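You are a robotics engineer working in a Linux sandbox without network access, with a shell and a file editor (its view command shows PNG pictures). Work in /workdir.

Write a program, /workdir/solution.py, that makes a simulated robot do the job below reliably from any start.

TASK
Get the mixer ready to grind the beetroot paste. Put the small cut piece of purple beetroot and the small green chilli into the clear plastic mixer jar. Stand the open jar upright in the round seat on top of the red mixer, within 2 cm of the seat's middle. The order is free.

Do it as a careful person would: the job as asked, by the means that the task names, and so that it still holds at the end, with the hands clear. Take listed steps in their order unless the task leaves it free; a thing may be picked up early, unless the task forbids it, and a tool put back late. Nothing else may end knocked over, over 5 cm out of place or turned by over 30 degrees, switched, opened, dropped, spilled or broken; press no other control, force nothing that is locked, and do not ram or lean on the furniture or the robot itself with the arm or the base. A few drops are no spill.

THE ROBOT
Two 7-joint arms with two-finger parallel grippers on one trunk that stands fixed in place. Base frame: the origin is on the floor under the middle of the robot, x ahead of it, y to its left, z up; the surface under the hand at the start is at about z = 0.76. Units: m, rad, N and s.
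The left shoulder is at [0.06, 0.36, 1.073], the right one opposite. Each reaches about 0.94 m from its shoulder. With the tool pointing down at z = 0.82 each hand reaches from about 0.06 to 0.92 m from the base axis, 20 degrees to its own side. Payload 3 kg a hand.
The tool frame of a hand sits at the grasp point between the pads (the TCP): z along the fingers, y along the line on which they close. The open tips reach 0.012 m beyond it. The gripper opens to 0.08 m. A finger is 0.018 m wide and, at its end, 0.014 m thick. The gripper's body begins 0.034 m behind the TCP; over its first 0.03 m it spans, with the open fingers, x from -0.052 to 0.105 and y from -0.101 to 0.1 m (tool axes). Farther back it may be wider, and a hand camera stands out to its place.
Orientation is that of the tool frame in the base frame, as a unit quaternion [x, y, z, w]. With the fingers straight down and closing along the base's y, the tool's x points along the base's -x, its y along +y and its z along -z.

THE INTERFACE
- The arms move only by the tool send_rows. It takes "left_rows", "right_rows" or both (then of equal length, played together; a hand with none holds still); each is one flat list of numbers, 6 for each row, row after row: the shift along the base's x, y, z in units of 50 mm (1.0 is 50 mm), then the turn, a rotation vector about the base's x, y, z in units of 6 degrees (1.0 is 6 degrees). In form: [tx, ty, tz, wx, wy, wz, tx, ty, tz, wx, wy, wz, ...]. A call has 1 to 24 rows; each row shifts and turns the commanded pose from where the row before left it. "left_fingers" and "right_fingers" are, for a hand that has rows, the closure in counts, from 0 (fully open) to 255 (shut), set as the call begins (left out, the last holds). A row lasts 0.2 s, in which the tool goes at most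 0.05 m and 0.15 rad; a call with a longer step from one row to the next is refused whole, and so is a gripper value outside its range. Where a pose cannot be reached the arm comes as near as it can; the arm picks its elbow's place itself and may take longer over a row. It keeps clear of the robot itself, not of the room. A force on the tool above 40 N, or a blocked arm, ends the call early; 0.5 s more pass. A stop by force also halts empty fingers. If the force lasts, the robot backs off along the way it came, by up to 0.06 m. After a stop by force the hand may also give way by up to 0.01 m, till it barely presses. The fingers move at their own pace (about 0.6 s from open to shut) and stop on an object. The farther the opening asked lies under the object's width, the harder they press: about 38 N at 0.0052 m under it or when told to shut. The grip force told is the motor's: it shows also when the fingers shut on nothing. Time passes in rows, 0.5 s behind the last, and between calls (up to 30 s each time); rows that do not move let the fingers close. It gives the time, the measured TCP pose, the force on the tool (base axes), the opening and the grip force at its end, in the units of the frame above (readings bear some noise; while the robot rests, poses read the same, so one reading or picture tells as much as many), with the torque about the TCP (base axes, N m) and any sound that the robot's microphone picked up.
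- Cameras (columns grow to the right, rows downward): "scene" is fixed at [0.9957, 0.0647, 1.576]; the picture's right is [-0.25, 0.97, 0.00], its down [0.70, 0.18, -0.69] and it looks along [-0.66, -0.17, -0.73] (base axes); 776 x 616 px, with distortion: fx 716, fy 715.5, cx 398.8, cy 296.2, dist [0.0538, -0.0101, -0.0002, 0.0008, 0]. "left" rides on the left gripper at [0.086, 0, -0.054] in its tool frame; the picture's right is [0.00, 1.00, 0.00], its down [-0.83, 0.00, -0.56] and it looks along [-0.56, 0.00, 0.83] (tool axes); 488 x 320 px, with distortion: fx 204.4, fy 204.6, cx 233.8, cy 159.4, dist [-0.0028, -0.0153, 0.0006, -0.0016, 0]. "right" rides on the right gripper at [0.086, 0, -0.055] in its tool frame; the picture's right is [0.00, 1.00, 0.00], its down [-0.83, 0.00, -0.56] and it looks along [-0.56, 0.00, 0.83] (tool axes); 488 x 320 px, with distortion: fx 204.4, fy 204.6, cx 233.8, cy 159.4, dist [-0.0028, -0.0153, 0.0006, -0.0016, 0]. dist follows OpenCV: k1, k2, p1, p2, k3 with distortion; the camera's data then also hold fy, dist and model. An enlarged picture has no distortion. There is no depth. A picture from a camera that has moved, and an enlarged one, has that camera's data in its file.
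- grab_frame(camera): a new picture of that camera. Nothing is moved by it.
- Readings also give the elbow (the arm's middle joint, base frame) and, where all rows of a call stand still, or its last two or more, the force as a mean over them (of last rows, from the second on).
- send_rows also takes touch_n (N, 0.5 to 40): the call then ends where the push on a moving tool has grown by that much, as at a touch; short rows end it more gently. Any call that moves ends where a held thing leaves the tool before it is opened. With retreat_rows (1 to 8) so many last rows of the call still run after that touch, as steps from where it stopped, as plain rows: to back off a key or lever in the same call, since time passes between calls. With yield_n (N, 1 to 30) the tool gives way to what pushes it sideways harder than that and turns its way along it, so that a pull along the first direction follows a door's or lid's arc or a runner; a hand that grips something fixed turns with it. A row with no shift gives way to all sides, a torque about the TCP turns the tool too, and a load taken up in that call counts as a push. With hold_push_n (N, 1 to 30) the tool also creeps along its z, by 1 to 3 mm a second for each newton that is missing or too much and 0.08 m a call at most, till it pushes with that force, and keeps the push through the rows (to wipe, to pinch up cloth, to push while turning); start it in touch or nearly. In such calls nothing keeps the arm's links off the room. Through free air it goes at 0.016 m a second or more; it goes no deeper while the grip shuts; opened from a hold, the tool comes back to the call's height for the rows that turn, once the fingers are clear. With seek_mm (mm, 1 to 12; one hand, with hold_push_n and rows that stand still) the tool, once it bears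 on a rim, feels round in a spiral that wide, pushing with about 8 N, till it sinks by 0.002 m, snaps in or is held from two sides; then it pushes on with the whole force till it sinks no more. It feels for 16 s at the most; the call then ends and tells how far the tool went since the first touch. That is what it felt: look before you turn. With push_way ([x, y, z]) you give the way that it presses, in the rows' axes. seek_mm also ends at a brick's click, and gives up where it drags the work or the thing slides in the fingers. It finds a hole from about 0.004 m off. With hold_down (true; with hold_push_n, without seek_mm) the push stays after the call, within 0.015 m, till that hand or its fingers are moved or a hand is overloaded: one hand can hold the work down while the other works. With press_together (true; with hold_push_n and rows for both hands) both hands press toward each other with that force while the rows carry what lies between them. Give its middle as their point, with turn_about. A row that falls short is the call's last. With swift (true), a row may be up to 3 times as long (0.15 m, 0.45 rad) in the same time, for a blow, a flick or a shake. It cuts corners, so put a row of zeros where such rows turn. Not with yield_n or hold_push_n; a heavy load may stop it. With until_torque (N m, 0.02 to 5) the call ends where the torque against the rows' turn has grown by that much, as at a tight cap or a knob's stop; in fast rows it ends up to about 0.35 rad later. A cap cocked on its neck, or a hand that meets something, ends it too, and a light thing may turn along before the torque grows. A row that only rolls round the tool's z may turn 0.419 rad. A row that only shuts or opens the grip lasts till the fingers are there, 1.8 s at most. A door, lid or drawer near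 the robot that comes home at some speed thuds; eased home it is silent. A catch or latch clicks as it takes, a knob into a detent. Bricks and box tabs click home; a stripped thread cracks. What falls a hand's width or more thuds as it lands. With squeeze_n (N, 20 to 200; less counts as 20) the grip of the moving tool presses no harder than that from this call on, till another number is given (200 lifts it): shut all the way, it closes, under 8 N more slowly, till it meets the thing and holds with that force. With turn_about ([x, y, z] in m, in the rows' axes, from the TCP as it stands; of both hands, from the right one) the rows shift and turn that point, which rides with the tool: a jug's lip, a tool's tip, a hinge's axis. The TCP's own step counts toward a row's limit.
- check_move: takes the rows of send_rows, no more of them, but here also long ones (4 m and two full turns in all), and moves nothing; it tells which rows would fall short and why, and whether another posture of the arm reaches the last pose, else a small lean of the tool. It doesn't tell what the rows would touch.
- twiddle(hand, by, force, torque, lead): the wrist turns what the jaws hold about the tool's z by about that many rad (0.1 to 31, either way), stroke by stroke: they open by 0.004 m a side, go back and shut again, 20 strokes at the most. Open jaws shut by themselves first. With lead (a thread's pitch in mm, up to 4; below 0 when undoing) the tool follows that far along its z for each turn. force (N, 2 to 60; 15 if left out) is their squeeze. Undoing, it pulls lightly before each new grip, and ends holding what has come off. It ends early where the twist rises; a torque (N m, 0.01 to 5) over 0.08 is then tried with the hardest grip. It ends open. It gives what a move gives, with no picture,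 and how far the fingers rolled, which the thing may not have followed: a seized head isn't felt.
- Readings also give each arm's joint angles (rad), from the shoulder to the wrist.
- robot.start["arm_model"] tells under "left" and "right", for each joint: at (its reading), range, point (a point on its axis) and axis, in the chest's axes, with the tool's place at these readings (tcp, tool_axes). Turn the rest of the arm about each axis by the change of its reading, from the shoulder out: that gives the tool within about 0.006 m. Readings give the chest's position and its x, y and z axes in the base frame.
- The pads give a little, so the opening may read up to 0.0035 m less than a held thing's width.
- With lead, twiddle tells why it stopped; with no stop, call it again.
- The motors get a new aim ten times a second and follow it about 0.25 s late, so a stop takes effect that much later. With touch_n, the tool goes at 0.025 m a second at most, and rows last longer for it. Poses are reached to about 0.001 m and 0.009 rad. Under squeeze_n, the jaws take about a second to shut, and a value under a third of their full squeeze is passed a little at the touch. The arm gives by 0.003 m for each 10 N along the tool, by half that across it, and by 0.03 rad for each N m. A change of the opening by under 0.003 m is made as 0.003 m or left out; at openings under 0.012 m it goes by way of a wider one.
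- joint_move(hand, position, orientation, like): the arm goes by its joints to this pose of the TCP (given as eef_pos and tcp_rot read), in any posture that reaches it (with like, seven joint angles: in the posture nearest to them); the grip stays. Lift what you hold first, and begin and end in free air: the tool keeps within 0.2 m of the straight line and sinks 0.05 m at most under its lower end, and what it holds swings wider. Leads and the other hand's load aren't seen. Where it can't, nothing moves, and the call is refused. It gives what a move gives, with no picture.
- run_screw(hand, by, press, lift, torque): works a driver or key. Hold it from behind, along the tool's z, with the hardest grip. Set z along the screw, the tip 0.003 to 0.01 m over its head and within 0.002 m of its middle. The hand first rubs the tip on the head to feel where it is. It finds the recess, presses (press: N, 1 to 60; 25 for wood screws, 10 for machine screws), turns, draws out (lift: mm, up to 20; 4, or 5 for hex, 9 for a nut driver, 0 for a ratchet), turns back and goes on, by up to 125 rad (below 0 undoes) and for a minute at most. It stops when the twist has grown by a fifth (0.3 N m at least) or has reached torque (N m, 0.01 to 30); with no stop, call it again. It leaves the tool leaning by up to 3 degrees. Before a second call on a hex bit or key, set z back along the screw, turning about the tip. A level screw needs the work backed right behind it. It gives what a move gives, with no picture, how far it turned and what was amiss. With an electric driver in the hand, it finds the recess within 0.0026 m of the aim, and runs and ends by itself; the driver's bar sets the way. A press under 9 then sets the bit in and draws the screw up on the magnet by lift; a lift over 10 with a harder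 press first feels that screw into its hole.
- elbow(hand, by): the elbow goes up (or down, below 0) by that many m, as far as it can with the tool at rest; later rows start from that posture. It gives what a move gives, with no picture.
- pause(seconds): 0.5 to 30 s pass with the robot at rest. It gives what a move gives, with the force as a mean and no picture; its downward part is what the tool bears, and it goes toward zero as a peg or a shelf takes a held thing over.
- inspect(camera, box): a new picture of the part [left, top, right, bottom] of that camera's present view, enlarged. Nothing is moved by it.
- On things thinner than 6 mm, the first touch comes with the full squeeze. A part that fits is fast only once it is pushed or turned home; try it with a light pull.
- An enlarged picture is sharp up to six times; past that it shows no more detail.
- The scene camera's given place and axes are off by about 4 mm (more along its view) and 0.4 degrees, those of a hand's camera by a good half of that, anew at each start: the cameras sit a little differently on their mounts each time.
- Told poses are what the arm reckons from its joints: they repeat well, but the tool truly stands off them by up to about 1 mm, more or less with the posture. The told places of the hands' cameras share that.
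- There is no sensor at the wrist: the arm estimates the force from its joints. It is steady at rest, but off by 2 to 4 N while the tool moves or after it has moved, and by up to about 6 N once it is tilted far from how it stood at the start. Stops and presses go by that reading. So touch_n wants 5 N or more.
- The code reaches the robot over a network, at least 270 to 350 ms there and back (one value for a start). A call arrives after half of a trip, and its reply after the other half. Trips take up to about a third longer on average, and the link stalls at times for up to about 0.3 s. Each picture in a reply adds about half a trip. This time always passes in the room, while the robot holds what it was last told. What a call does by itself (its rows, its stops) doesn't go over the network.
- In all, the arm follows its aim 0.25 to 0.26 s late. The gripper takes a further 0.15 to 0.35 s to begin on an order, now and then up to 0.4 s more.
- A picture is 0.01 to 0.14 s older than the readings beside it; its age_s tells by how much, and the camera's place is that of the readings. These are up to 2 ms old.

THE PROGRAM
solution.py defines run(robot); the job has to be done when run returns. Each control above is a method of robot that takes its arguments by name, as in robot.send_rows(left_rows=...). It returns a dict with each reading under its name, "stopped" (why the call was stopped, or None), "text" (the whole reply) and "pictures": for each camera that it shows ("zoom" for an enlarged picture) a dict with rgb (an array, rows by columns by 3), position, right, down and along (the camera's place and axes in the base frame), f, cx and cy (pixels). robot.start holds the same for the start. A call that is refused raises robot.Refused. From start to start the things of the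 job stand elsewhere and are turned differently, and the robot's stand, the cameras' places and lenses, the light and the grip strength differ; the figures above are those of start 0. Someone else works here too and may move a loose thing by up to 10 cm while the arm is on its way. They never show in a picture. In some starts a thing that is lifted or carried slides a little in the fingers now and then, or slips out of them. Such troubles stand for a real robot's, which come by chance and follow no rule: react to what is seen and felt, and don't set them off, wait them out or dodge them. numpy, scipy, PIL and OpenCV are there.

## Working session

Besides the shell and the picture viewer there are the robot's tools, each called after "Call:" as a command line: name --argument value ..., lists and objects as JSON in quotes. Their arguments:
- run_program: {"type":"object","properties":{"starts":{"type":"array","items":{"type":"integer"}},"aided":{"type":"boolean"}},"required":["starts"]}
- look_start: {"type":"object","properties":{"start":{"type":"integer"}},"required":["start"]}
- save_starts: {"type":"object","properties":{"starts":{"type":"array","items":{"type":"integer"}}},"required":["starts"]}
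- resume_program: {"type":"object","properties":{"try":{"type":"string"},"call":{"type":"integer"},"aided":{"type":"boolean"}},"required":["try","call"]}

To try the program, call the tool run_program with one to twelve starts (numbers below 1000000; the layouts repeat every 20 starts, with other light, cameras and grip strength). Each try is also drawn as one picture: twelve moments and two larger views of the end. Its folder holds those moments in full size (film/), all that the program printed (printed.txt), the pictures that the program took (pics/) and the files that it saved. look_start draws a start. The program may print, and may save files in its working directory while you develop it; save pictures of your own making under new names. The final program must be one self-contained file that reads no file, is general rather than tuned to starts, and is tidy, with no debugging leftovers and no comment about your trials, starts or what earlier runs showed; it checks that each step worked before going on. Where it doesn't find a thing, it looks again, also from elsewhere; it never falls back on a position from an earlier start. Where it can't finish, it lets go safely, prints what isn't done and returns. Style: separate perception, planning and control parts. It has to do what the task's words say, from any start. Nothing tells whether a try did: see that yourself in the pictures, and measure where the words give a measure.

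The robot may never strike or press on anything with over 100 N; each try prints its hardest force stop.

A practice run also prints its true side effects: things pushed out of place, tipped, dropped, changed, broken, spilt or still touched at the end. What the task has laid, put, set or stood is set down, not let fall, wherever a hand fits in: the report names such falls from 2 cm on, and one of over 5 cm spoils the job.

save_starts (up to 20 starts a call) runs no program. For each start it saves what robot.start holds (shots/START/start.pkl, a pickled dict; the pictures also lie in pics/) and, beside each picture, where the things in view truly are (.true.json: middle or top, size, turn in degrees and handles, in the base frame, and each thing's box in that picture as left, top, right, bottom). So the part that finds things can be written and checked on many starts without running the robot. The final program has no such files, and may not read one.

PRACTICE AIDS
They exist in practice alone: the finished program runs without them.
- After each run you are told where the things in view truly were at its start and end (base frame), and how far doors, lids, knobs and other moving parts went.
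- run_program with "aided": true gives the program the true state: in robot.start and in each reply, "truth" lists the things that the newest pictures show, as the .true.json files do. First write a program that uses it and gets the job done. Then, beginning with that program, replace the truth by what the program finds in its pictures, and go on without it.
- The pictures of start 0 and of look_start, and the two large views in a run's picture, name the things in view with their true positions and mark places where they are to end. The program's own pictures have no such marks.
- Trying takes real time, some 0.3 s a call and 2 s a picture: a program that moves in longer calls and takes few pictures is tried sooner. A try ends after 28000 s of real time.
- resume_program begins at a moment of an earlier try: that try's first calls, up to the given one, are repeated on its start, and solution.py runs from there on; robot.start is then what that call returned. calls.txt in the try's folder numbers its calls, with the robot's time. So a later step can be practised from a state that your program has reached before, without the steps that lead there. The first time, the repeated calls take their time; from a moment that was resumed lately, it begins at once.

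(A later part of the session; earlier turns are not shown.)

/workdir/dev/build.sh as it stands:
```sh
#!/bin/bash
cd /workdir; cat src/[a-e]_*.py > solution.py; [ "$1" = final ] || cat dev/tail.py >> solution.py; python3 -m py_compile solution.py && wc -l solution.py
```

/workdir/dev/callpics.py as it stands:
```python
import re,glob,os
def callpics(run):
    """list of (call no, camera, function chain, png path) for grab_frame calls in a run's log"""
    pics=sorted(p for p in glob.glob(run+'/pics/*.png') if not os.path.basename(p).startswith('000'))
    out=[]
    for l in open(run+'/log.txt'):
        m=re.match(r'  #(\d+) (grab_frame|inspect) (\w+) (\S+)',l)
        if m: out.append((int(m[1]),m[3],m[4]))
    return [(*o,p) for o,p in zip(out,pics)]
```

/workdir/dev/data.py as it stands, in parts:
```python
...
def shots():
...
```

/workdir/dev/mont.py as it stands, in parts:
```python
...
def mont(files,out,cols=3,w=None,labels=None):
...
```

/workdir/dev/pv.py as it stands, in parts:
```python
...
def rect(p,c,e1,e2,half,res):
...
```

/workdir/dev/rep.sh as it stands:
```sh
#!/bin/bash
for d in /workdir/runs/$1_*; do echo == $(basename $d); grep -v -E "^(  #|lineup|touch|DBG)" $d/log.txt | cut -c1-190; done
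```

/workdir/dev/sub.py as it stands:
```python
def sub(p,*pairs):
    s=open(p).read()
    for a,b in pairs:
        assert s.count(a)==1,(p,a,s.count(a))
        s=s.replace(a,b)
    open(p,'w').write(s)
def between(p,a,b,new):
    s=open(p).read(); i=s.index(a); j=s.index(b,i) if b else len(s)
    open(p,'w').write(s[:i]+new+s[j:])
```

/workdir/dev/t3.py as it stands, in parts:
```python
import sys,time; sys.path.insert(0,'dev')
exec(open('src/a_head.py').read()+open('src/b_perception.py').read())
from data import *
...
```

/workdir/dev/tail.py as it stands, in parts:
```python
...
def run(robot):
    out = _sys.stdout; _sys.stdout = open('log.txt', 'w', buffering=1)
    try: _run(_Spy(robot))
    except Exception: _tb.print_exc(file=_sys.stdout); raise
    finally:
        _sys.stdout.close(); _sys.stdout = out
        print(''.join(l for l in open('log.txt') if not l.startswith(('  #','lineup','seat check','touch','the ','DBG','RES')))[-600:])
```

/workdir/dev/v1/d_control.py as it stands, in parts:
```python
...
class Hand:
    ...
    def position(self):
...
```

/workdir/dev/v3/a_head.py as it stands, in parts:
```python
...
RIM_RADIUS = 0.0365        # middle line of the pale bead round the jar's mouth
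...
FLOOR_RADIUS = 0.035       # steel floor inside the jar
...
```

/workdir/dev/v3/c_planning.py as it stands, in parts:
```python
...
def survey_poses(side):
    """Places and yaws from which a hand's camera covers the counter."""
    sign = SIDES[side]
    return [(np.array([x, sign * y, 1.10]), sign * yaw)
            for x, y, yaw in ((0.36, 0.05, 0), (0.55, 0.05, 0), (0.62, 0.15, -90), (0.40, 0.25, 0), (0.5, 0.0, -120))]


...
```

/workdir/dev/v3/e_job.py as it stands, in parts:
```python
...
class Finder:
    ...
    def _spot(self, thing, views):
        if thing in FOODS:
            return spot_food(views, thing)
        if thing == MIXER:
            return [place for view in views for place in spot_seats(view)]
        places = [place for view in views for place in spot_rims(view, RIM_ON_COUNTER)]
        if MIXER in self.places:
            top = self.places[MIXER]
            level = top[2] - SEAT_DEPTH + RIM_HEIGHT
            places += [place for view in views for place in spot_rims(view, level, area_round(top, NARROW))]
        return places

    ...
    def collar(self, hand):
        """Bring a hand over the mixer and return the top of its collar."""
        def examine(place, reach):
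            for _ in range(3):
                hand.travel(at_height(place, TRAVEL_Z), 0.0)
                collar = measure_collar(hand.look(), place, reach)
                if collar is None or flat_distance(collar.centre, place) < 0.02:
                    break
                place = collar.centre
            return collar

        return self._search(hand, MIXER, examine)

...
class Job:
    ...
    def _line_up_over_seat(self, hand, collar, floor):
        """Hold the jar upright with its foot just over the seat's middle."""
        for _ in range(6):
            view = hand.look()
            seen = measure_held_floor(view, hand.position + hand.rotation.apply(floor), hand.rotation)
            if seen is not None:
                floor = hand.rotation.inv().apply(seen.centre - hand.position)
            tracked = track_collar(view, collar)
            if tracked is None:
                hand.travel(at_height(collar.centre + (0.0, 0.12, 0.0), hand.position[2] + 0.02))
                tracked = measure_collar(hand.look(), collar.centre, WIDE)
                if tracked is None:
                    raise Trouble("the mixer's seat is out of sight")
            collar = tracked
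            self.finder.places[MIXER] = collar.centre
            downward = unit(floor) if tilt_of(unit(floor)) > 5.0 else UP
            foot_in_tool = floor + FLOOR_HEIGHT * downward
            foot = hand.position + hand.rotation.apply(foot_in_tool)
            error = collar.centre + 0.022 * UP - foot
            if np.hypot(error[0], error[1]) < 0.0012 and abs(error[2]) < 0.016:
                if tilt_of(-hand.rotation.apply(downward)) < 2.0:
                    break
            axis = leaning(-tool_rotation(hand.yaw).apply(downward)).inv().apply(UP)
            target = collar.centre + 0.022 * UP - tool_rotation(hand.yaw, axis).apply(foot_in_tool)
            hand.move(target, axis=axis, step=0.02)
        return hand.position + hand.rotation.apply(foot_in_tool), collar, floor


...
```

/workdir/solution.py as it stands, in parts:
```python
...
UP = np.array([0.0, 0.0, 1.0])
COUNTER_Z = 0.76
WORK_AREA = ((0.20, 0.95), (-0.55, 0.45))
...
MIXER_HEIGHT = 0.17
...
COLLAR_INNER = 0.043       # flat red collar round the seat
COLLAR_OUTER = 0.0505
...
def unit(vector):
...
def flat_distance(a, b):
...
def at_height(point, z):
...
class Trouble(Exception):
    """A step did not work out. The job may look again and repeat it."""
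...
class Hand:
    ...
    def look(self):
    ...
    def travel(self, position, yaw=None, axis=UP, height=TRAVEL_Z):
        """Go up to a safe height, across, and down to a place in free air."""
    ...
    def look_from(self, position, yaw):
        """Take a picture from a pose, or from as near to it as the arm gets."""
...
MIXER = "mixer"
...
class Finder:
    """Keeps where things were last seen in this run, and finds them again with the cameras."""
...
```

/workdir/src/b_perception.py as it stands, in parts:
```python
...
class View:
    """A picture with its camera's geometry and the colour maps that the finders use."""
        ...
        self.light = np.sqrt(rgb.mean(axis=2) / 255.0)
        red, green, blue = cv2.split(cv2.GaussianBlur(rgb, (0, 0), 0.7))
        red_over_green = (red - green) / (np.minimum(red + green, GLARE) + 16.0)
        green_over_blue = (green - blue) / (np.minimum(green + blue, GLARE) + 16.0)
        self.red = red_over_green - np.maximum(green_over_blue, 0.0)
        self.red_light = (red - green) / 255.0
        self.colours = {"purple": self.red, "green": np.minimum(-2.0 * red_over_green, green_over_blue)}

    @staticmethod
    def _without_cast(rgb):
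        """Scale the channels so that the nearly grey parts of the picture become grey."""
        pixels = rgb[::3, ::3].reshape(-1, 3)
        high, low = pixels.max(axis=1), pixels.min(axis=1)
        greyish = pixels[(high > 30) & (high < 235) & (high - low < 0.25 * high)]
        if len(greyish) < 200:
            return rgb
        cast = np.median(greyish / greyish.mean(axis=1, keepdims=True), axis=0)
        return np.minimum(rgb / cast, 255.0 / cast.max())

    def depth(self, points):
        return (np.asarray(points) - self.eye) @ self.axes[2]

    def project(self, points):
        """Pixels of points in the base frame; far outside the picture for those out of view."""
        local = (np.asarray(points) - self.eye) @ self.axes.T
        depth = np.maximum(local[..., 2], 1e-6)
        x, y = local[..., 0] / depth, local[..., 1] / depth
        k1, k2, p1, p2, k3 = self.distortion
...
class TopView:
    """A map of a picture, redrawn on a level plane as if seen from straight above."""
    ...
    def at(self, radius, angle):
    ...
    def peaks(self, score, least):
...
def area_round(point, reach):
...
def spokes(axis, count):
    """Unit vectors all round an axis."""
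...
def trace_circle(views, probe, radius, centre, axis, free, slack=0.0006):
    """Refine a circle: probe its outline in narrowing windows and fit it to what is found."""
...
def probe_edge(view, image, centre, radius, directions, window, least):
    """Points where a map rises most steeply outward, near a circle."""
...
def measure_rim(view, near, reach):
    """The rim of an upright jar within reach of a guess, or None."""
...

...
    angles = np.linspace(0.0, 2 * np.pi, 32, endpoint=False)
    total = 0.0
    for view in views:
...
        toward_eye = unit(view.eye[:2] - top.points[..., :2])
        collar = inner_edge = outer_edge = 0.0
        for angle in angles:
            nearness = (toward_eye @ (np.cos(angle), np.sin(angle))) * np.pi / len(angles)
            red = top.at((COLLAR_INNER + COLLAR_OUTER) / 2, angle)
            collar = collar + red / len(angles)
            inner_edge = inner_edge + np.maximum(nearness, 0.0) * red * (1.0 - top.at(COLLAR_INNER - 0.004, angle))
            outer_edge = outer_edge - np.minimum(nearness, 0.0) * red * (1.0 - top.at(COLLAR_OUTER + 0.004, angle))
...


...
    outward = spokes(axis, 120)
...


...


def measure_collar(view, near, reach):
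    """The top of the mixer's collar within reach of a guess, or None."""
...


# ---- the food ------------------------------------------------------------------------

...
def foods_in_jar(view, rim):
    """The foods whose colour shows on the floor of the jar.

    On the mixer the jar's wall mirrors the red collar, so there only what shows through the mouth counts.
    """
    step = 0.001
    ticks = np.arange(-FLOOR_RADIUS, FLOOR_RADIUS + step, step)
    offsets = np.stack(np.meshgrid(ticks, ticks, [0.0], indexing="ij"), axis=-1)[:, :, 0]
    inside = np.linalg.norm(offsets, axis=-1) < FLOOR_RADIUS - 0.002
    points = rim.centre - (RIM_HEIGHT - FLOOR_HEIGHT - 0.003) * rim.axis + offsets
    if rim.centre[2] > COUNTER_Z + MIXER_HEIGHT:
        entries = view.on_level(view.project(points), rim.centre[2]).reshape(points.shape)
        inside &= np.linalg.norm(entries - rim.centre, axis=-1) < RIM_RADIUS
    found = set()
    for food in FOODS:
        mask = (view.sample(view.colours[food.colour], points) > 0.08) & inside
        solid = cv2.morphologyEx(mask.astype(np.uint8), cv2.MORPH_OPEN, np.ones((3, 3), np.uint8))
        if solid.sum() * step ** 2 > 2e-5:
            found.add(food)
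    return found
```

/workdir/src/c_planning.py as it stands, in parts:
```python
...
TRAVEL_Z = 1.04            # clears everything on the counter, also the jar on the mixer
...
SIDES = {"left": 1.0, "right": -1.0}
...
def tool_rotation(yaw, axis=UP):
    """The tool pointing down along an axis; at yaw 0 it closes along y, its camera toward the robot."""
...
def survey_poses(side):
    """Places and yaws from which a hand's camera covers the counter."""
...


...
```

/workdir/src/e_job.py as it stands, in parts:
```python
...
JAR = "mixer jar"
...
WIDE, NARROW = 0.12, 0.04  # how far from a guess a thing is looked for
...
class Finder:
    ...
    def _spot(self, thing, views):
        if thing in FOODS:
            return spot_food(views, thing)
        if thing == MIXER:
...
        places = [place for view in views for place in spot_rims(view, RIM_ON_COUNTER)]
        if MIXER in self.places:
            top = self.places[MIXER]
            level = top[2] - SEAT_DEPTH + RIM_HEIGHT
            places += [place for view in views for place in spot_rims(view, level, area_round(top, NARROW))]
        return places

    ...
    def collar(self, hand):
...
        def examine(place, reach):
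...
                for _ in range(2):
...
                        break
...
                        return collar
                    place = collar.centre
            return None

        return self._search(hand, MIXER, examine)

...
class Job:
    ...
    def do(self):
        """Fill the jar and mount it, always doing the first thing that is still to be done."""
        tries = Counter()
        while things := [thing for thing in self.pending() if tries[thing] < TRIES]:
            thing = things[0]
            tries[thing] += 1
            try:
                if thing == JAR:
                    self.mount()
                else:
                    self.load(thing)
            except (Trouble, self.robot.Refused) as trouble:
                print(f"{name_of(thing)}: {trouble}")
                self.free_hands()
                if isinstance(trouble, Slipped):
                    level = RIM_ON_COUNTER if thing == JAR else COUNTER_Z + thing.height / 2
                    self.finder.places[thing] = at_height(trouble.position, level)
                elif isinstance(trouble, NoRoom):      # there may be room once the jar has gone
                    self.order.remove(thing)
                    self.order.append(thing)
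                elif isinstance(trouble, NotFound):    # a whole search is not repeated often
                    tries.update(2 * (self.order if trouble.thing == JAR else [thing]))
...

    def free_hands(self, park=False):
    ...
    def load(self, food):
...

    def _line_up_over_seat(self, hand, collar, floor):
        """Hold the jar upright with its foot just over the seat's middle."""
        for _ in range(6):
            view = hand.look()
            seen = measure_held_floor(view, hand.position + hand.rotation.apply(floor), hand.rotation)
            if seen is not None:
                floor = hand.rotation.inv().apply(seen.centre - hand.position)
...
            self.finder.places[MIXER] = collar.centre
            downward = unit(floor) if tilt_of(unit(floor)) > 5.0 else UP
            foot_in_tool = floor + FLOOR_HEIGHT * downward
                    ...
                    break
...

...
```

```bash
cd /workdir && python3 - <<'EOF'
import sys; sys.path[:0]=['dev']
from sub import sub, between
between('src/b_perception.py','def spot_seats(','# ---- the food','''def spot_seats(views, area=WORK_AREA, least=0.2):
    """Places where a red collar of the mixer's size surrounds a dark hollow; what views agree on comes first."""
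    angles = np.linspace(0.0, 2 * np.pi, 32, endpoint=False)
    total = 0.0
    for view in views:
        top = TopView(view, np.clip((view.red - 0.1) / 0.14, 0.0, 1.0), COUNTER_Z + MIXER_HEIGHT, area)
        toward_eye = unit(view.eye[:2] - top.points[..., :2])
        collar = inner_edge = outer_edge = 0.0
        for angle in angles:
            nearness = (toward_eye @ (np.cos(angle), np.sin(angle))) * np.pi / len(angles)
            red = top.at((COLLAR_INNER + COLLAR_OUTER) / 2, angle)
            collar = collar + red / len(angles)
            inner_edge = inner_edge + np.maximum(nearness, 0.0) * red * (1.0 - top.at(COLLAR_INNER - 0.004, angle))
            outer_edge = outer_edge - np.minimum(nearness, 0.0) * red * (1.0 - top.at(COLLAR_OUTER + 0.004, angle))
        score = collar ** 2 * inner_edge * (1.0 + outer_edge) / 2
        total = total + 0.25 * score + 0.75 * cv2.dilate(score, np.ones((11, 11)))
    return top.peaks(total, least)


def probe_collar(view, centre, axis, window):
    """Points on the collar's inner lip, on the near side, where the dark seat shows behind it."""
    outward = spokes(axis, 120)
    near = outward[outward @ (view.eye - centre) > COLLAR_INNER + 0.01]
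    return probe_edge(view, view.red_light, centre, COLLAR_INNER, near, window, least=0.03), len(near)


def track_collar(view, centre):
    """The top of the mixer's collar, which is known to within a few millimetres, or None."""
    collar = trace_circle([view], probe_collar, COLLAR_INNER, centre, UP, free=2)
    return collar if collar.support > 0.6 else None


def measure_collar(view, near, reach):
    """The top of the mixer's collar within reach of a guess, or None."""
    collars = (track_collar(view, guess) for guess in spot_seats([view], area_round(near, reach), least=0.35))
    return next(filter(None, collars), None)


''')
sub('src/c_planning.py',
('''    sign = SIDES[side]
    return [(np.array([x, sign * y, 1.10]), sign * yaw)
            for x, y, yaw in ((0.36, 0.05, 0), (0.55, 0.05, 0), (0.62, 0.15, -90), (0.40, 0.25, 0), (0.5, 0.0, -120))]
''','''    poses = ((0.36, 0.05, 0), (0.55, 0.05, 0), (0.70, 0.27, 0), (0.62, 0.15, -90), (0.40, 0.25, 0), (0.5, 0.0, -120))
    return [(np.array([x, SIDES[side] * y, 1.10]), SIDES[side] * yaw) for x, y, yaw in poses]
'''))
sub('src/e_job.py',
('''            return [place for view in views for place in spot_seats(view)]
''','''            return spot_seats(views)
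'''),
('''        """Bring a hand over the mixer and return the top of its collar."""
        def examine(place, reach):
            for _ in range(3):
                hand.travel(at_height(place, TRAVEL_Z), 0.0)
                collar = measure_collar(hand.look(), place, reach)
                if collar is None or flat_distance(collar.centre, place) < 0.02:
                    break
                place = collar.centre
            return collar
''','''        """Bring a hand over the mixer and return the top of its collar; glare may hide it from some sides."""
        def examine(place, reach):
            for yaw in (0.0, -60.0, -120.0) if reach == WIDE else (0.0, -90.0):
                for _ in range(2):
                    view = hand.look_from(at_height(place, TRAVEL_Z), yaw * SIDES[hand.side])
                    collar = measure_collar(view, place, reach)
                    if collar is None:
                        break
                    if flat_distance(collar.centre, place) < 0.02:
                        return collar
                    place = collar.centre
            return None
'''),
('''                    tries.update(2 * (self.order if trouble.thing == JAR else [thing]))
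''','''                    tries.update(2 * (self.order if trouble.thing == JAR else [thing]))
                    if trouble.thing != JAR:
                        self.finder.places.pop(trouble.thing, None)
'''),
('''            tracked = track_collar(view, collar)
            if tracked is None:
                hand.travel(at_height(collar.centre + (0.0, 0.12, 0.0), hand.position[2] + 0.02))
                tracked = measure_collar(hand.look(), collar.centre, WIDE)
                if tracked is None:
                    raise Trouble("the mixer's seat is out of sight")
            collar = tracked
''','''            collar = track_collar(view, collar.centre) or self._collar_from_aside(hand, collar)
'''),
('''    def _line_up_over_seat(self''','''    @staticmethod
    def _collar_from_aside(hand, collar):
        """Find the collar again while the hand holds the jar, which hides it from above."""
        height = hand.position[2] + 0.02
        for shift in ((0.0, 0.12, 0.0), (-0.1, 0.06, 0.0), (0.0, -0.1, 0.0)):
            view = hand.look_from(at_height(collar.centre + shift, height), hand.yaw)
            again = measure_collar(view, collar.centre, WIDE)
            if again is not None:
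                return again
        raise Trouble("the mixer's seat is out of sight")

    def _line_up_over_seat(self'''))
EOF
dev/build.sh final; grep -n "SEAT_DEPTH\|probe_seat" solution.py | head -20
cat > dev/t21.py <<'EOF'
import sys; sys.path[:0]=['.','dev']
import numpy as np, cv2, re, pickle, json, solution as S, shots
from solution import *
from pv import load
F,N=pickle.load(open('out/seatstats.pkl','rb'))
first={}
for n in N: first.setdefault(n[0],n)
r=[]
for n in first.values():
    run='runs/'+n[0]; _,T=shots.get(int(n[0].split('start')[1])%20); true=T['mixer seat']
    m=re.search(r'DBG offset right (\[.*\])',open(run+'/log.txt').read())
    for off in ([json.loads(m[1])] if m else [])+[(0,0,0)]:
        v=View(load(n[4]),tool_rotation(0).apply(off)); c=measure_collar(v,at_height(true,0.93),0.12)
        r.append((any(off),c.support if c else 0,flat_distance(c.centre,true)*1000 if c else 99))
r=np.array(r)
for k in (1,0): a=r[r[:,0]==k]; print('calibrated',k,len(a),'support',np.round(np.sort(a[:,1])[:4],2),'err',np.round(np.sort(a[:,2])[-4:],1))
EOF
python3 dev/t21.py; python3 dev/t17.py
```

```text
1467 solution.py
37:SEAT_DEPTH = 0.02
967:            level = top[2] - SEAT_DEPTH + RIM_HEIGHT
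1012:                spots.insert(0, self.places[MIXER] + (RIM_HEIGHT - SEAT_DEPTH) * UP)
1387:        seat = self.finder.places[MIXER] - SEAT_DEPTH * UP
1412:            seat_z = collar.centre[2] - SEAT_DEPTH
calibrated 1 46 support [0.97 0.97 0.97 0.97] err [1.2 1.2 1.2 1.2]
calibrated 0 50 support [0.91 0.92 0.92 0.94] err [3.1 3.4 3.5 4.9]
mixer jar ok 120 of 120 bad []
mixer seat ok 120 of 120 bad []
beetroot piece ok 120 of 120 bad []
green chilli ok 120 of 120 bad []
```

```bash
cd /workdir && cat > dev/exp_collar.py <<'EOF'

_mc, _tc, _init = measure_collar, track_collar, Finder.__init__
_n = Counter()
def measure_collar(view, near, reach):
    _n['in'] += 1
    try: r = _mc(view, near, reach)
    finally: _n['in'] -= 1
    _n['m'] += 1
    skip = _n['m'] in (1, 3, 4)
    print('EXP measure', _n['m'], r and (np.round(r.centre, 4).tolist(), round(r.support, 2)), 'skipped' if skip else '')
    return None if skip else r
def track_collar(view, centre):
    r = _tc(view, centre)
    if _n['in']: return r
    _n['t'] += 1
    print('EXP track', _n['t'], r and (np.round(r.centre, 4).tolist(), round(r.support, 2)))
    return None if _n['t'] == 1 else r
def _i(self, robot):
    _init(self, robot); self.places.pop(MIXER, None)
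Finder.__init__ = _i
EOF
cat src/[a-e]_*.py dev/tail.py dev/exp_collar.py > solution.py; sed -i "s/'DBG','RES'/'DBG','RES','EXP'/" solution.py; python3 -m py_compile solution.py
```

```text
(no output)
```

Call:
run_program --starts '[34,1053,1067]' --aided true

```text
start 34: the program ran to its end; ended at 228 s after 129 calls; force stops 0; side effects: none; picture: runs/023_start34/film.png
truly, at the start (base frame, m): beetroot piece middle [0.68, 0.15, 0.772], turned 90.0 degrees; mixer jar middle [0.488, -0.024, 0.802], turned -163.0 degrees; green chilli middle [0.682, 0.111, 0.768], turned 93.0 degrees; mixer seat top [0.769, -0.296, 0.91], turned 155.0 degrees; banana leaf middle [0.809, 0.403, 0.95], its own corners [[0.87, 0.302, 0.954], [0.852, 0.514, 0.955], [0.748, 0.505, 0.959], [0.766, 0.292, 0.958]], 100% lying open; white plate middle [0.835, 0.403, 0.944], turned 90.0 degrees; steel spoon middle [0.884, 0.329, 0.953], turned 92.0 degrees; big burner knob middle [0.66, 0.403, 0.843], turned to 0.0 degrees (shut 0.0, open 160.0); mixer plug middle [0.455, -0.29, 0.794], turned 90.0 degrees; mixer drive coupling middle [0.769, -0.296, 0.907], turned to 0.0 degrees (shut 0.0, open 360.0); mixer safety pin middle [0.779, -0.275, 0.909], slid to -0.0 (shut 0.0, open 0.004); canister lid middle [0.71, -0.15, 0.832], turned 90.0 degrees; mixer jar lid middle [0.5, 0.25, 0.781], turned 90.0 degrees
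truly, at the end (base frame, m): beetroot piece middle [0.777, -0.316, 0.931], turned 8.0 degrees; mixer jar middle [0.771, -0.295, 0.953], turned -162.0 degrees; green chilli middle [0.77, -0.297, 0.934], turned -4.0 degrees; mixer seat top [0.769, -0.296, 0.91], turned 155.0 degrees; batter tub middle [0.5, 0.45, 0.813], turned 90.0 degrees; mixer plug middle [0.455, -0.29, 0.794], turned 90.0 degrees; big burner knob middle [0.66, 0.403, 0.843], turned to 0.0 degrees (shut 0.0, open 160.0); mixer jar lid middle [0.5, 0.25, 0.781], turned 90.0 degrees; mixer rotor middle [0.771, -0.295, 0.927], turned to 0.0 degrees (shut 0.0, open 360.0); banana leaf middle [0.809, 0.403, 0.95], its own corners [[0.87, 0.302, 0.954], [0.852, 0.514, 0.955], [0.748, 0.505, 0.959], [0.766, 0.292, 0.958]], 100% lying open; mixer cord middle [0.631, -0.312, 0.769]; mixer knob middle [0.745, -0.348, 0.839], turned to 0.0 degrees (shut 0.0, open 60.0)
truly, parts that move: big burner knob turns from 0 (shut) to 160 (open) degrees: 0 at the start, 0 to 0 on the way, 0 at the end; mixer drive coupling turns from 0 (shut) to 360 (open) degrees: 0 at the start, 0 to 0 on the way, 0 at the end; mixer safety pin slides from 0 (shut) to 4 (open) mm: -0 at the start, -0 to 2.4 on the way, 2.4 at the end; mixer knob turns from 0 (shut) to 60 (open) degrees: 0 at the start, 0 to 0 on the way, 0 at the end; mixer rotor turns from 0 (shut) to 360 (open) degrees: 0 at the start, 0 to 0 on the way, 0 at the end
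Done: the jar stands in the mixer's seat with the beetroot and the chilli in it

start 1053: the program ran to its end; ended at 277 s after 148 calls; force stops 0; side effects: none; picture: runs/023_start1053/film.png
truly, at the start (base frame, m): beetroot piece middle [0.58, 0.15, 0.772], turned 90.0 degrees; mixer jar middle [0.336, 0.022, 0.802], turned -106.0 degrees; green chilli middle [0.582, 0.11, 0.768], turned 93.0 degrees; mixer seat top [0.753, -0.317, 0.912], turned -73.0 degrees; canister lid middle [0.61, -0.15, 0.832], turned 90.0 degrees; mixer drive coupling middle [0.753, -0.317, 0.908], turned to 0.0 degrees (shut 0.0, open 360.0); steel spoon middle [0.784, 0.329, 0.953], turned 92.0 degrees; steel canister middle [0.61, -0.15, 0.797], turned 90.0 degrees; banana leaf middle [0.709, 0.403, 0.95], its own corners [[0.77, 0.301, 0.954], [0.752, 0.514, 0.955], [0.648, 0.505, 0.959], [0.666, 0.292, 0.958]], 100% lying open; mini mixer middle [0.752, -0.314, 0.847], turned -73.0 degrees; white plate middle [0.735, 0.403, 0.944], turned 90.0 degrees; mixer cord middle [0.604, -0.276, 0.773]; mixer knob middle [0.807, -0.297, 0.841], turned to 0.0 degrees (shut 0.0, open 60.0); idli dish middle [0.595, -0.025, 0.778], turned 90.0 degrees; mixer plug middle [0.355, -0.29, 0.794], turned 90.0 degrees; small lemon middle [0.797, -0.138, 0.777]
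truly, at the end (base frame, m): beetroot piece middle [0.748, -0.318, 0.939], turned -9.0 degrees; mixer jar middle [0.757, -0.323, 0.956], turned -105.0 degrees; green chilli middle [0.766, -0.349, 0.928], turned 20.0 degrees; mixer seat top [0.756, -0.322, 0.913], turned -71.0 degrees; big burner knob middle [0.56, 0.403, 0.843], turned to 0.0 degrees (shut 0.0, open 160.0); batter tub middle [0.4, 0.45, 0.813], turned 90.0 degrees; banana leaf middle [0.709, 0.403, 0.95], its own corners [[0.77, 0.301, 0.954], [0.752, 0.514, 0.955], [0.648, 0.505, 0.959], [0.666, 0.292, 0.958]], 100% lying open; mixer plug middle [0.355, -0.29, 0.794], turned 90.0 degrees; white plate middle [0.735, 0.403, 0.944], turned 90.0 degrees; mixer jar lid middle [0.4, 0.25, 0.781], turned 90.0 degrees; mixer rotor middle [0.756, -0.321, 0.929], turned to -0.5 degrees (shut 0.0, open 360.0); steel spoon middle [0.784, 0.329, 0.953], turned 92.0 degrees; mixer cord middle [0.604, -0.274, 0.774]; canister lid middle [0.61, -0.15, 0.832], turned 90.0 degrees
truly, parts that move: mixer drive coupling turns from 0 (shut) to 360 (open) degrees: 0 at the start, 0 to 0 on the way, 0 at the end; mixer knob turns from 0 (shut) to 60 (open) degrees: 0 at the start, 0 to 0 on the way, 0 at the end; big burner knob turns from 0 (shut) to 160 (open) degrees: 0 at the start, 0 to 0 on the way, 0 at the end; mixer rotor turns from 0 (shut) to 360 (open) degrees: 0 at the start, -0.5 to 0 on the way, -0.5 at the end; mixer safety pin slides from 0 (shut) to 4 (open) mm: -0 at the start, -0 to 2.4 on the way, 2.4 at the end
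beetroot piece: it has moved; looking again
Done: the jar stands in the mixer's seat with the beetroot and the chilli in it

start 1067: the program ran to its end; ended at 417 s after 227 calls; force stops 0; side effects: none; picture: runs/023_start1067/film.png
truly, at the start (base frame, m): beetroot piece middle [0.63, 0.15, 0.772], turned 90.0 degrees; mixer jar middle [0.443, 0.094, 0.802], turned -46.0 degrees; green chilli middle [0.632, 0.11, 0.768], turned 93.0 degrees; mixer seat top [0.724, -0.294, 0.91], turned 40.0 degrees; banana leaf middle [0.759, 0.403, 0.95], its own corners [[0.821, 0.301, 0.954], [0.802, 0.514, 0.955], [0.698, 0.505, 0.959], [0.716, 0.292, 0.958]], 100% lying open; mixer drive coupling middle [0.724, -0.294, 0.907], turned to 0.0 degrees (shut 0.0, open 360.0); white plate middle [0.785, 0.403, 0.944], turned 90.0 degrees; mixer safety pin middle [0.739, -0.312, 0.909], slid to -0.0 (shut 0.0, open 0.004); steel spoon middle [0.834, 0.328, 0.953], turned 92.0 degrees; big burner knob middle [0.61, 0.403, 0.843], turned to 0.0 degrees (shut 0.0, open 160.0); mixer knob middle [0.687, -0.25, 0.839], turned to 0.0 degrees (shut 0.0, open 60.0); mini mixer middle [0.724, -0.294, 0.845], turned 40.0 degrees; canister lid middle [0.66, -0.15, 0.832], turned 90.0 degrees; mixer jar lid middle [0.45, 0.25, 0.781], turned 90.0 degrees; small steel plate middle [0.63, 0.12, 0.769], turned 90.0 degrees; batter tub middle [0.45, 0.45, 0.813], turned 90.0 degrees
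truly, at the end (base frame, m): beetroot piece middle [0.744, -0.289, 0.935], turned 104.0 degrees; mixer jar middle [0.725, -0.294, 0.953], turned 64.0 degrees; green chilli middle [0.753, -0.282, 0.927], turned 111.0 degrees; mixer seat top [0.724, -0.294, 0.91], turned 40.0 degrees; batter tub middle [0.45, 0.45, 0.813], turned 90.0 degrees; big burner knob middle [0.61, 0.403, 0.843], turned to 0.0 degrees (shut 0.0, open 160.0); mixer plug middle [0.405, -0.29, 0.794], turned 90.0 degrees; banana leaf middle [0.759, 0.403, 0.95], its own corners [[0.821, 0.301, 0.954], [0.802, 0.514, 0.955], [0.698, 0.505, 0.959], [0.716, 0.292, 0.958]], 100% lying open; mixer rotor middle [0.725, -0.294, 0.927], turned to 0.6 degrees (shut 0.0, open 360.0); mixer jar lid middle [0.45, 0.25, 0.781], turned 90.0 degrees; white plate middle [0.785, 0.403, 0.944], turned 90.0 degrees; mixer knob middle [0.687, -0.25, 0.839], turned to 0.0 degrees (shut 0.0, open 60.0); mixer cord middle [0.559, -0.22, 0.769]; mini mixer middle [0.724, -0.294, 0.845], turned 40.0 degrees
truly, parts that move: mixer drive coupling turns from 0 (shut) to 360 (open) degrees: 0 at the start, 0 to 0 on the way, 0 at the end; mixer safety pin slides from 0 (shut) to 4 (open) mm: -0 at the start, -0 to 2.4 on the way, 2.4 at the end; big burner knob turns from 0 (shut) to 160 (open) degrees: 0 at the start, 0 to 0 on the way, 0 at the end; mixer knob turns from 0 (shut) to 60 (open) degrees: 0 at the start, 0 to 0 on the way, 0 at the end; mixer rotor turns from 0 (shut) to 360 (open) degrees: 0 at the start, -0.9 to 0.6 on the way, 0.6 at the end
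mixer jar: it slipped out of the fingers
mixer jar: it is 90 degrees off upright; standing it up
green chilli: there is no room to grip it
Done: the jar stands in the mixer's seat with the beetroot and the chilli in it
```

```bash
cd /workdir && dev/build.sh final; dev/rep.sh 018
```

```text
1467 solution.py
== 018_*grep: /workdir/runs/018_*/log.txt: No such file or directory
```

```bash
cd /workdir; dev/rep.sh 023; ls runs | tail -8; wc -l solution.py
```

```text
== 023_start1053
beetroot piece: it has moved; looking again
the beetroot piece is in the jar
the green chilli is in the jar
EXP measure 1 ([0.7539, -0.3174, 0.93], 1.0) skipped
EXP measure 2 ([0.7531, -0.3174, 0.93], 0.97) 
EXP track 1 ([0.7537, -0.3176, 0.93], 0.97)
EXP measure 3 ([0.7542, -0.3186, 0.93], 0.94) skipped
EXP measure 4 None skipped
EXP measure 5 ([0.754, -0.3176, 0.93], 0.89) 
EXP track 2 ([0.754, -0.3177, 0.93], 0.97)
the jar stands in the mixer's seat
Done: the jar stands in the mixer's seat with the beetroot and the chilli in it
== 023_start1067
the beetroot piece is in the jar
the green chilli is in the jar
EXP measure 1 ([0.7251, -0.2937, 0.93], 1.0) skipped
EXP measure 2 ([0.7244, -0.2933, 0.93], 1.0) 
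mixer jar: it slipped out of the fingers
mixer jar: it is 90 degrees off upright; standing it up
green chilli: there is no room to grip it
EXP measure 3 ([0.7249, -0.2938, 0.93], 1.0) skipped
EXP measure 4 ([0.7245, -0.2935, 0.93], 0.97) skipped
EXP measure 5 ([0.7242, -0.2933, 0.93], 1.0) 
EXP track 1 ([0.7247, -0.2935, 0.93], 1.0)
EXP measure 6 ([0.7251, -0.2939, 0.93], 0.91) 
EXP track 2 ([0.7246, -0.2936, 0.93], 1.0)
EXP track 3 ([0.7246, -0.2935, 0.93], 1.0)
the jar stands in the mixer's seat
Done: the jar stands in the mixer's seat with the beetroot and the chilli in it
== 023_start34
the beetroot piece is in the jar
the green chilli is in the jar
EXP measure 1 ([0.7692, -0.2963, 0.93], 0.97) skipped
EXP measure 2 ([0.7689, -0.2956, 0.93], 1.0) 
EXP track 1 ([0.7694, -0.2962, 0.93], 1.0)
EXP measure 3 ([0.7689, -0.2967, 0.93], 0.91) skipped
EXP measure 4 None skipped
EXP measure 5 ([0.7695, -0.2963, 0.93], 0.91) 
EXP track 2 ([0.7693, -0.2961, 0.93], 1.0)
the jar stands in the mixer's seat
Done: the jar stands in the mixer's seat with the beetroot and the chilli in it
017_start39
017_start40
017_start41
017_start42
017_start43
023_start1053
023_start1067
023_start34
1467 solution.py
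```

View /workdir/runs/023_start1067/film.png

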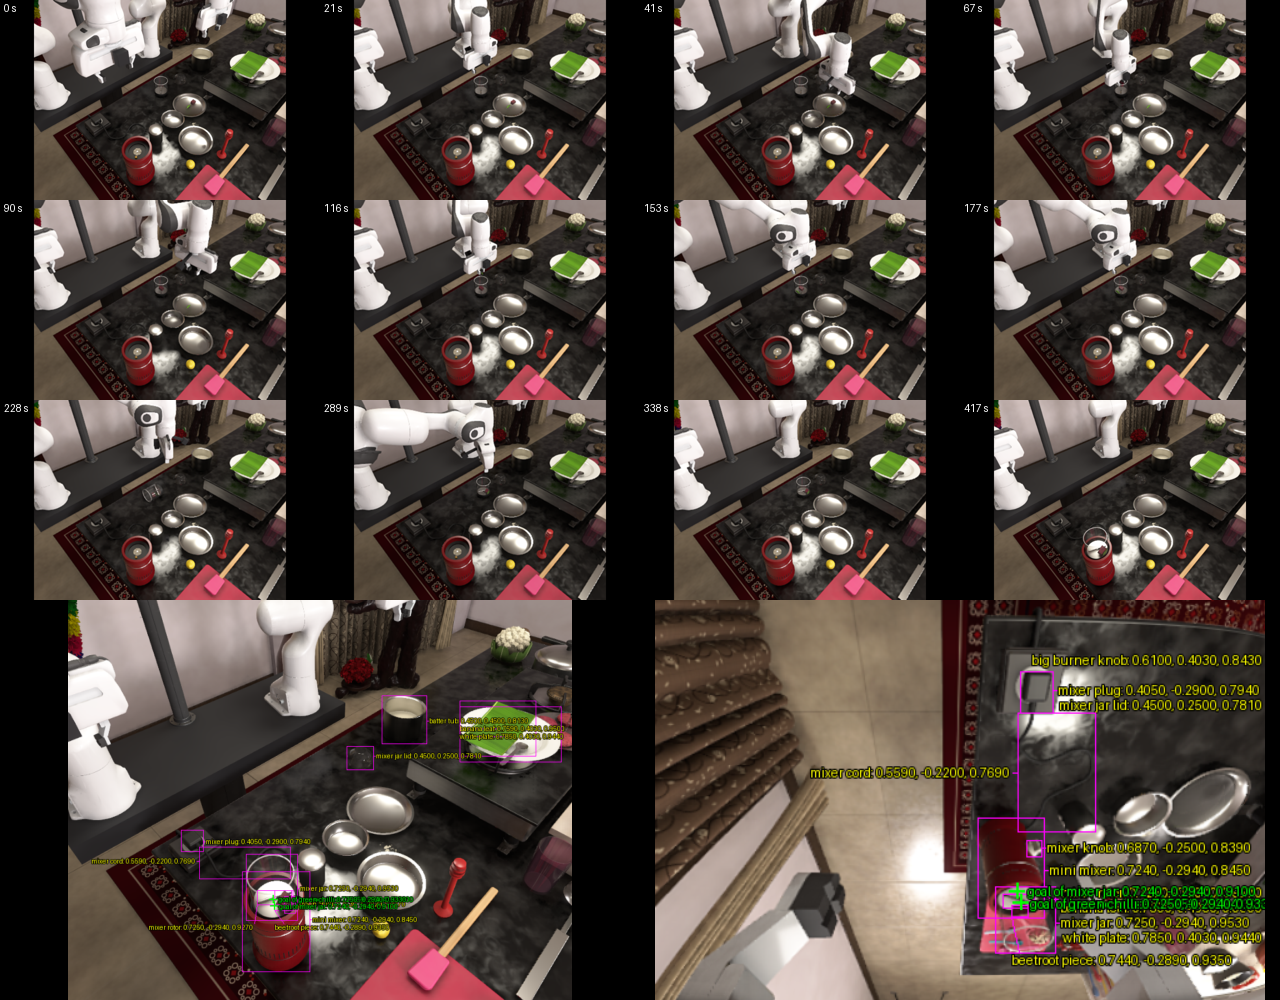

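```bash
cd /workdir && grep -n -A22 "standing it up" runs/023_start1067/log.txt | cut -c1-150 | tail -8; grep -n -B18 "no room" runs/023_start1067/log.txt | cut -c1-150; python3 - <<'EOF'
import sys; sys.path[:0]=['.','dev']
import numpy as np, cv2, solution as S
from pv import load, rect
from callpics import callpics
from mont import mont
cp=[c for c in callpics('runs/023_start1067') if '_look_into_jar/' in c[2] and c[0]>120]
ims=[];lab=[]
for c in cp:
    p=load(c[3]); v=S.View(p); z=0.9935 if v.eye[2]>1.1 else S.RIM_ON_COUNTER
    r=S.measure_rim(v,S.at_height(v.eye+0.15*v.axes[2],z),0.06)
    if r:
        fl=r.centre-(S.RIM_HEIGHT-S.FLOOR_HEIGHT-0.003)*S.UP
        im=rect(p,fl,(0,1,0),(1,0,0),0.055,0.0005); cv2.circle(im,(110,110),int(0.033/0.0005),(0,255,255),1); ims.append(im); lab.append(f'{c[0]} {[x.colour for x in S.foods_in_jar(v,r)]}')
mont(ims[:10],'out/fp.png',5,None,labels=lab)
EOF
```

```text
153-  #143 t266 r [0.449, 0.0948, 0.9313] o0.0745 F[1.1, 2.1, -3.1] _stand_jar_up/_lower_onto_foot/move  
154-  #144 t270 r [0.4493, 0.0946, 0.8759] o0.0745 F[3.5, 1.6, -2.5] _stand_jar_up/_lower_onto_foot/lower  
155-  #145 t272 r [0.4493, 0.095, 0.8426] o0.0745 F[2.6, 0.7, 0.0] _stand_jar_up/_lower_onto_foot/lower stopped in row 10 (right hand): the force on t
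156-  #146 t274 r [0.4492, 0.095, 0.8425] o0.0799 F[2.5, 0.8, -0.3] _upright_rim/_stand_jar_up/set_opening  
157-  #147 t277 r [0.4157, 0.0825, 0.8776] o0.0799 F[1.4, -0.1, -1.3] _stand_jar_up/back_off/move  
158-  #148 t280 r [0.4151, 0.083, 1.0405] o0.0799 F[0.7, 2.2, -0.4] _stand_jar_up/rise/move  
159-  #149 t281 r [0.4427, 0.095, 1.0405] o0.0799 F[2.0, 2.2, -1.8] look_from/travel/move  
160-  #150 grab_frame right _upright_jar/look_from/look 
174-  #164 grab_frame left examine/_upright_jar/look 
175-  #165 t307 l [0.4578, 0.099, 0.929] o0.0216 F[-0.4, -0.2, 2.5] _upright_rim/travel/move  
176-  #166 grab_frame left load/_look_into_jar/look 
177-  #167 t309 l [0.4571, 0.0994, 1.039] o0.0216 F[-0.3, -0.5, 0.3] travel/rise/move  
178-  #168 t311 l [0.6674, 0.1104, 1.0399] o0.0216 F[0.2, -0.6, 1.2] examine/travel/move  
179-  #169 t313 l [0.6672, 0.1099, 1.0005] o0.0216 F[-0.8, -0.5, 1.3] examine/travel/move  
180-  #170 grab_frame left _search/examine/look 
181-  #171 t318 l [0.6322, 0.1104, 1.0008] o0.0216 F[1.8, -1.1, 2.6] examine/travel/move  
182-  #172 grab_frame left _search/examine/look 
183-  #173 grab_frame left _search/_guesses/look 
184-  #174 grab_frame scene food/_search/_guesses 
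185-  #175 t320 l [0.6321, 0.1106, 1.0391] o0.0216 F[-0.1, -1.1, 1.3] travel/rise/move  
186-  #176 t325 l [0.5114, 0.1228, 1.041] o0.0216 F[-1.0, 0.7, 1.0] examine/travel/move  
187-  #177 t326 l [0.5113, 0.1229, 0.9995] o0.0216 F[-0.2, -0.6, 1.5] examine/travel/move  
188-  #178 grab_frame left _search/examine/look 
189-  #179 t331 l [0.4901, 0.1134, 0.9998] o0.0216 F[0.2, -0.8, 1.6] examine/travel/move  
190-  #180 grab_frame left _search/examine/look 
191-DBG join green chilli ([0.4869, 0.1142, 0.781], 119) [1.0, 0.81]
192:green chilli: there is no room to grip it
```

View /workdir/out/fp.png

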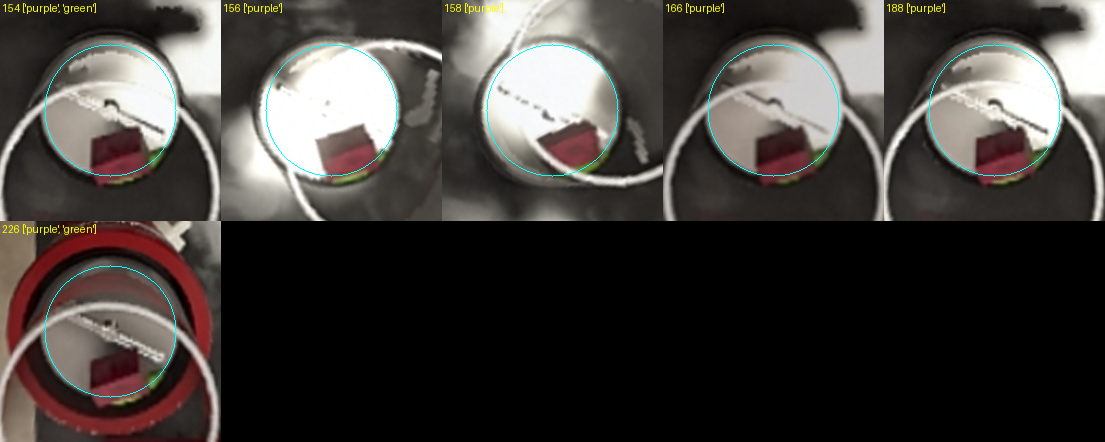

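```bash
cd /workdir && sed -i "s#runs=sorted(.*#runs=sorted(glob.glob('runs/00[6-9]_*')+glob.glob('runs/0[12]*_*'))#; s/Pool(8)/Pool(2)/" dev/t15.py && python3 dev/t15.py && cp out/jarlooks.pkl out/jarlooks_old.pkl && python3 - <<'EOF'
import sys; sys.path[:0]=['dev']
from sub import sub
sub('src/b_perception.py',
('''    ticks = np.arange(-FLOOR_RADIUS, FLOOR_RADIUS + step, step)
''','''    ticks = np.arange(-RIM_RADIUS, RIM_RADIUS + step, step)
'''),
('''    inside = np.linalg.norm(offsets, axis=-1) < FLOOR_RADIUS - 0.002
''','''    inside = np.linalg.norm(offsets, axis=-1) < RIM_RADIUS
'''))
EOF
dev/build.sh final && python3 dev/t15.py && python3 - <<'EOF'
import pickle
a=pickle.load(open('/workdir/out/jarlooks_old.pkl','rb')); b=pickle.load(open('/workdir/out/jarlooks.pkl','rb'))
for x,y in zip(a,b):
    if sorted(x['found'])!=sorted(y['found']): print(x['run'],x['call'],x['found'],y['found'])
EOF
```

```text
409
1467 solution.py
409
runs/013_start0 95 [] ['green']
runs/013_start0 594 [] ['green']
runs/023_start1067 158 ['purple'] ['purple', 'green']
runs/023_start1067 166 ['purple'] ['purple', 'green']
runs/023_start1067 188 ['purple'] ['purple', 'green']
```

```bash
cd /workdir && grep -E "^  #(8[6-9]|9[0-6]) " runs/013_start0/log.txt | cut -c1-130; python3 - <<'EOF'
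import sys; sys.path[:0]=['.','dev']
import pickle, numpy as np
from mont import mont
from pv import load
b=[r for r in pickle.load(open('out/jarlooks.pkl','rb')) if r['run']=='runs/013_start0' and r['call'] in (95,594)]
for r in b: print(r['rim'],load(r['png'])['position'])
mont([r['png'] for r in b],'out/fp.png',2)
EOF
```

```text
  #86 t163 l [0.4195, 0.42, 1.14] o0.0219 F[0.9, 0.5, -1.0] park/travel/move  
  #87 t167 r [0.3832, 0.0166, 1.0401] o0.08 F[-0.5, 0.1, 1.4] _standing_jar/travel/move  
  #88 grab_frame right examine/_standing_jar/look 
  #89 t169 r [0.3852, 0.016, 0.9284] o0.08 F[0.3, -0.4, 1.3] _standing_jar/travel/move  
  #90 grab_frame right examine/_standing_jar/look 
  #91 t174 r [0.385, 0.0156, 0.9281] o0.08 F[0.9, 0.1, 1.3] _standing_jar/_calibrate/move  
  #92 grab_frame right _standing_jar/_calibrate/look 
  #93 t180 r [0.3855, 0.0155, 0.9286] o0.08 F[0.4, 0.4, 1.7] _standing_jar/_calibrate/move  
  #94 grab_frame right _standing_jar/_calibrate/look 
  #95 grab_frame right mount/_look_into_jar/look 
  #96 t183 r [0.3847, 0.0154, 1.0401] o0.08 F[0.1, -0.5, 0.6] travel/rise/move  
[0.60523622 0.20923632 0.99207935] [0.6202 0.2367 1.1546]
[0.60571711 0.20927514 0.99195506] [0.6211 0.2368 1.1545]
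```

View /workdir/out/fp.png

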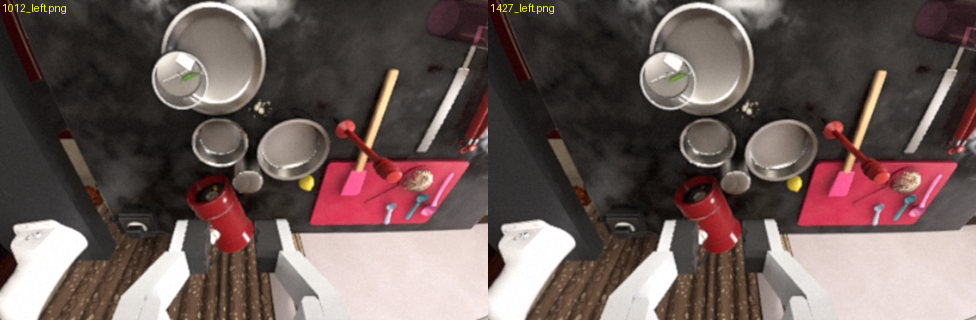

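```bash
cd /workdir && dev/build.sh final && mkdir -p dev/v4 && cp src/*.py dev/v4/ && cp solution.py dev/v4/solution_final.txt && awk 'length>120{print FNR": "length}' solution.py; grep -n -i -E "open\(|truth|debug|start [0-9]|trial|runs/" solution.py; md5sum solution.py
```

```text
1467 solution.py
6e46b175d8d593b2b76f994d76525caf  solution.py
```

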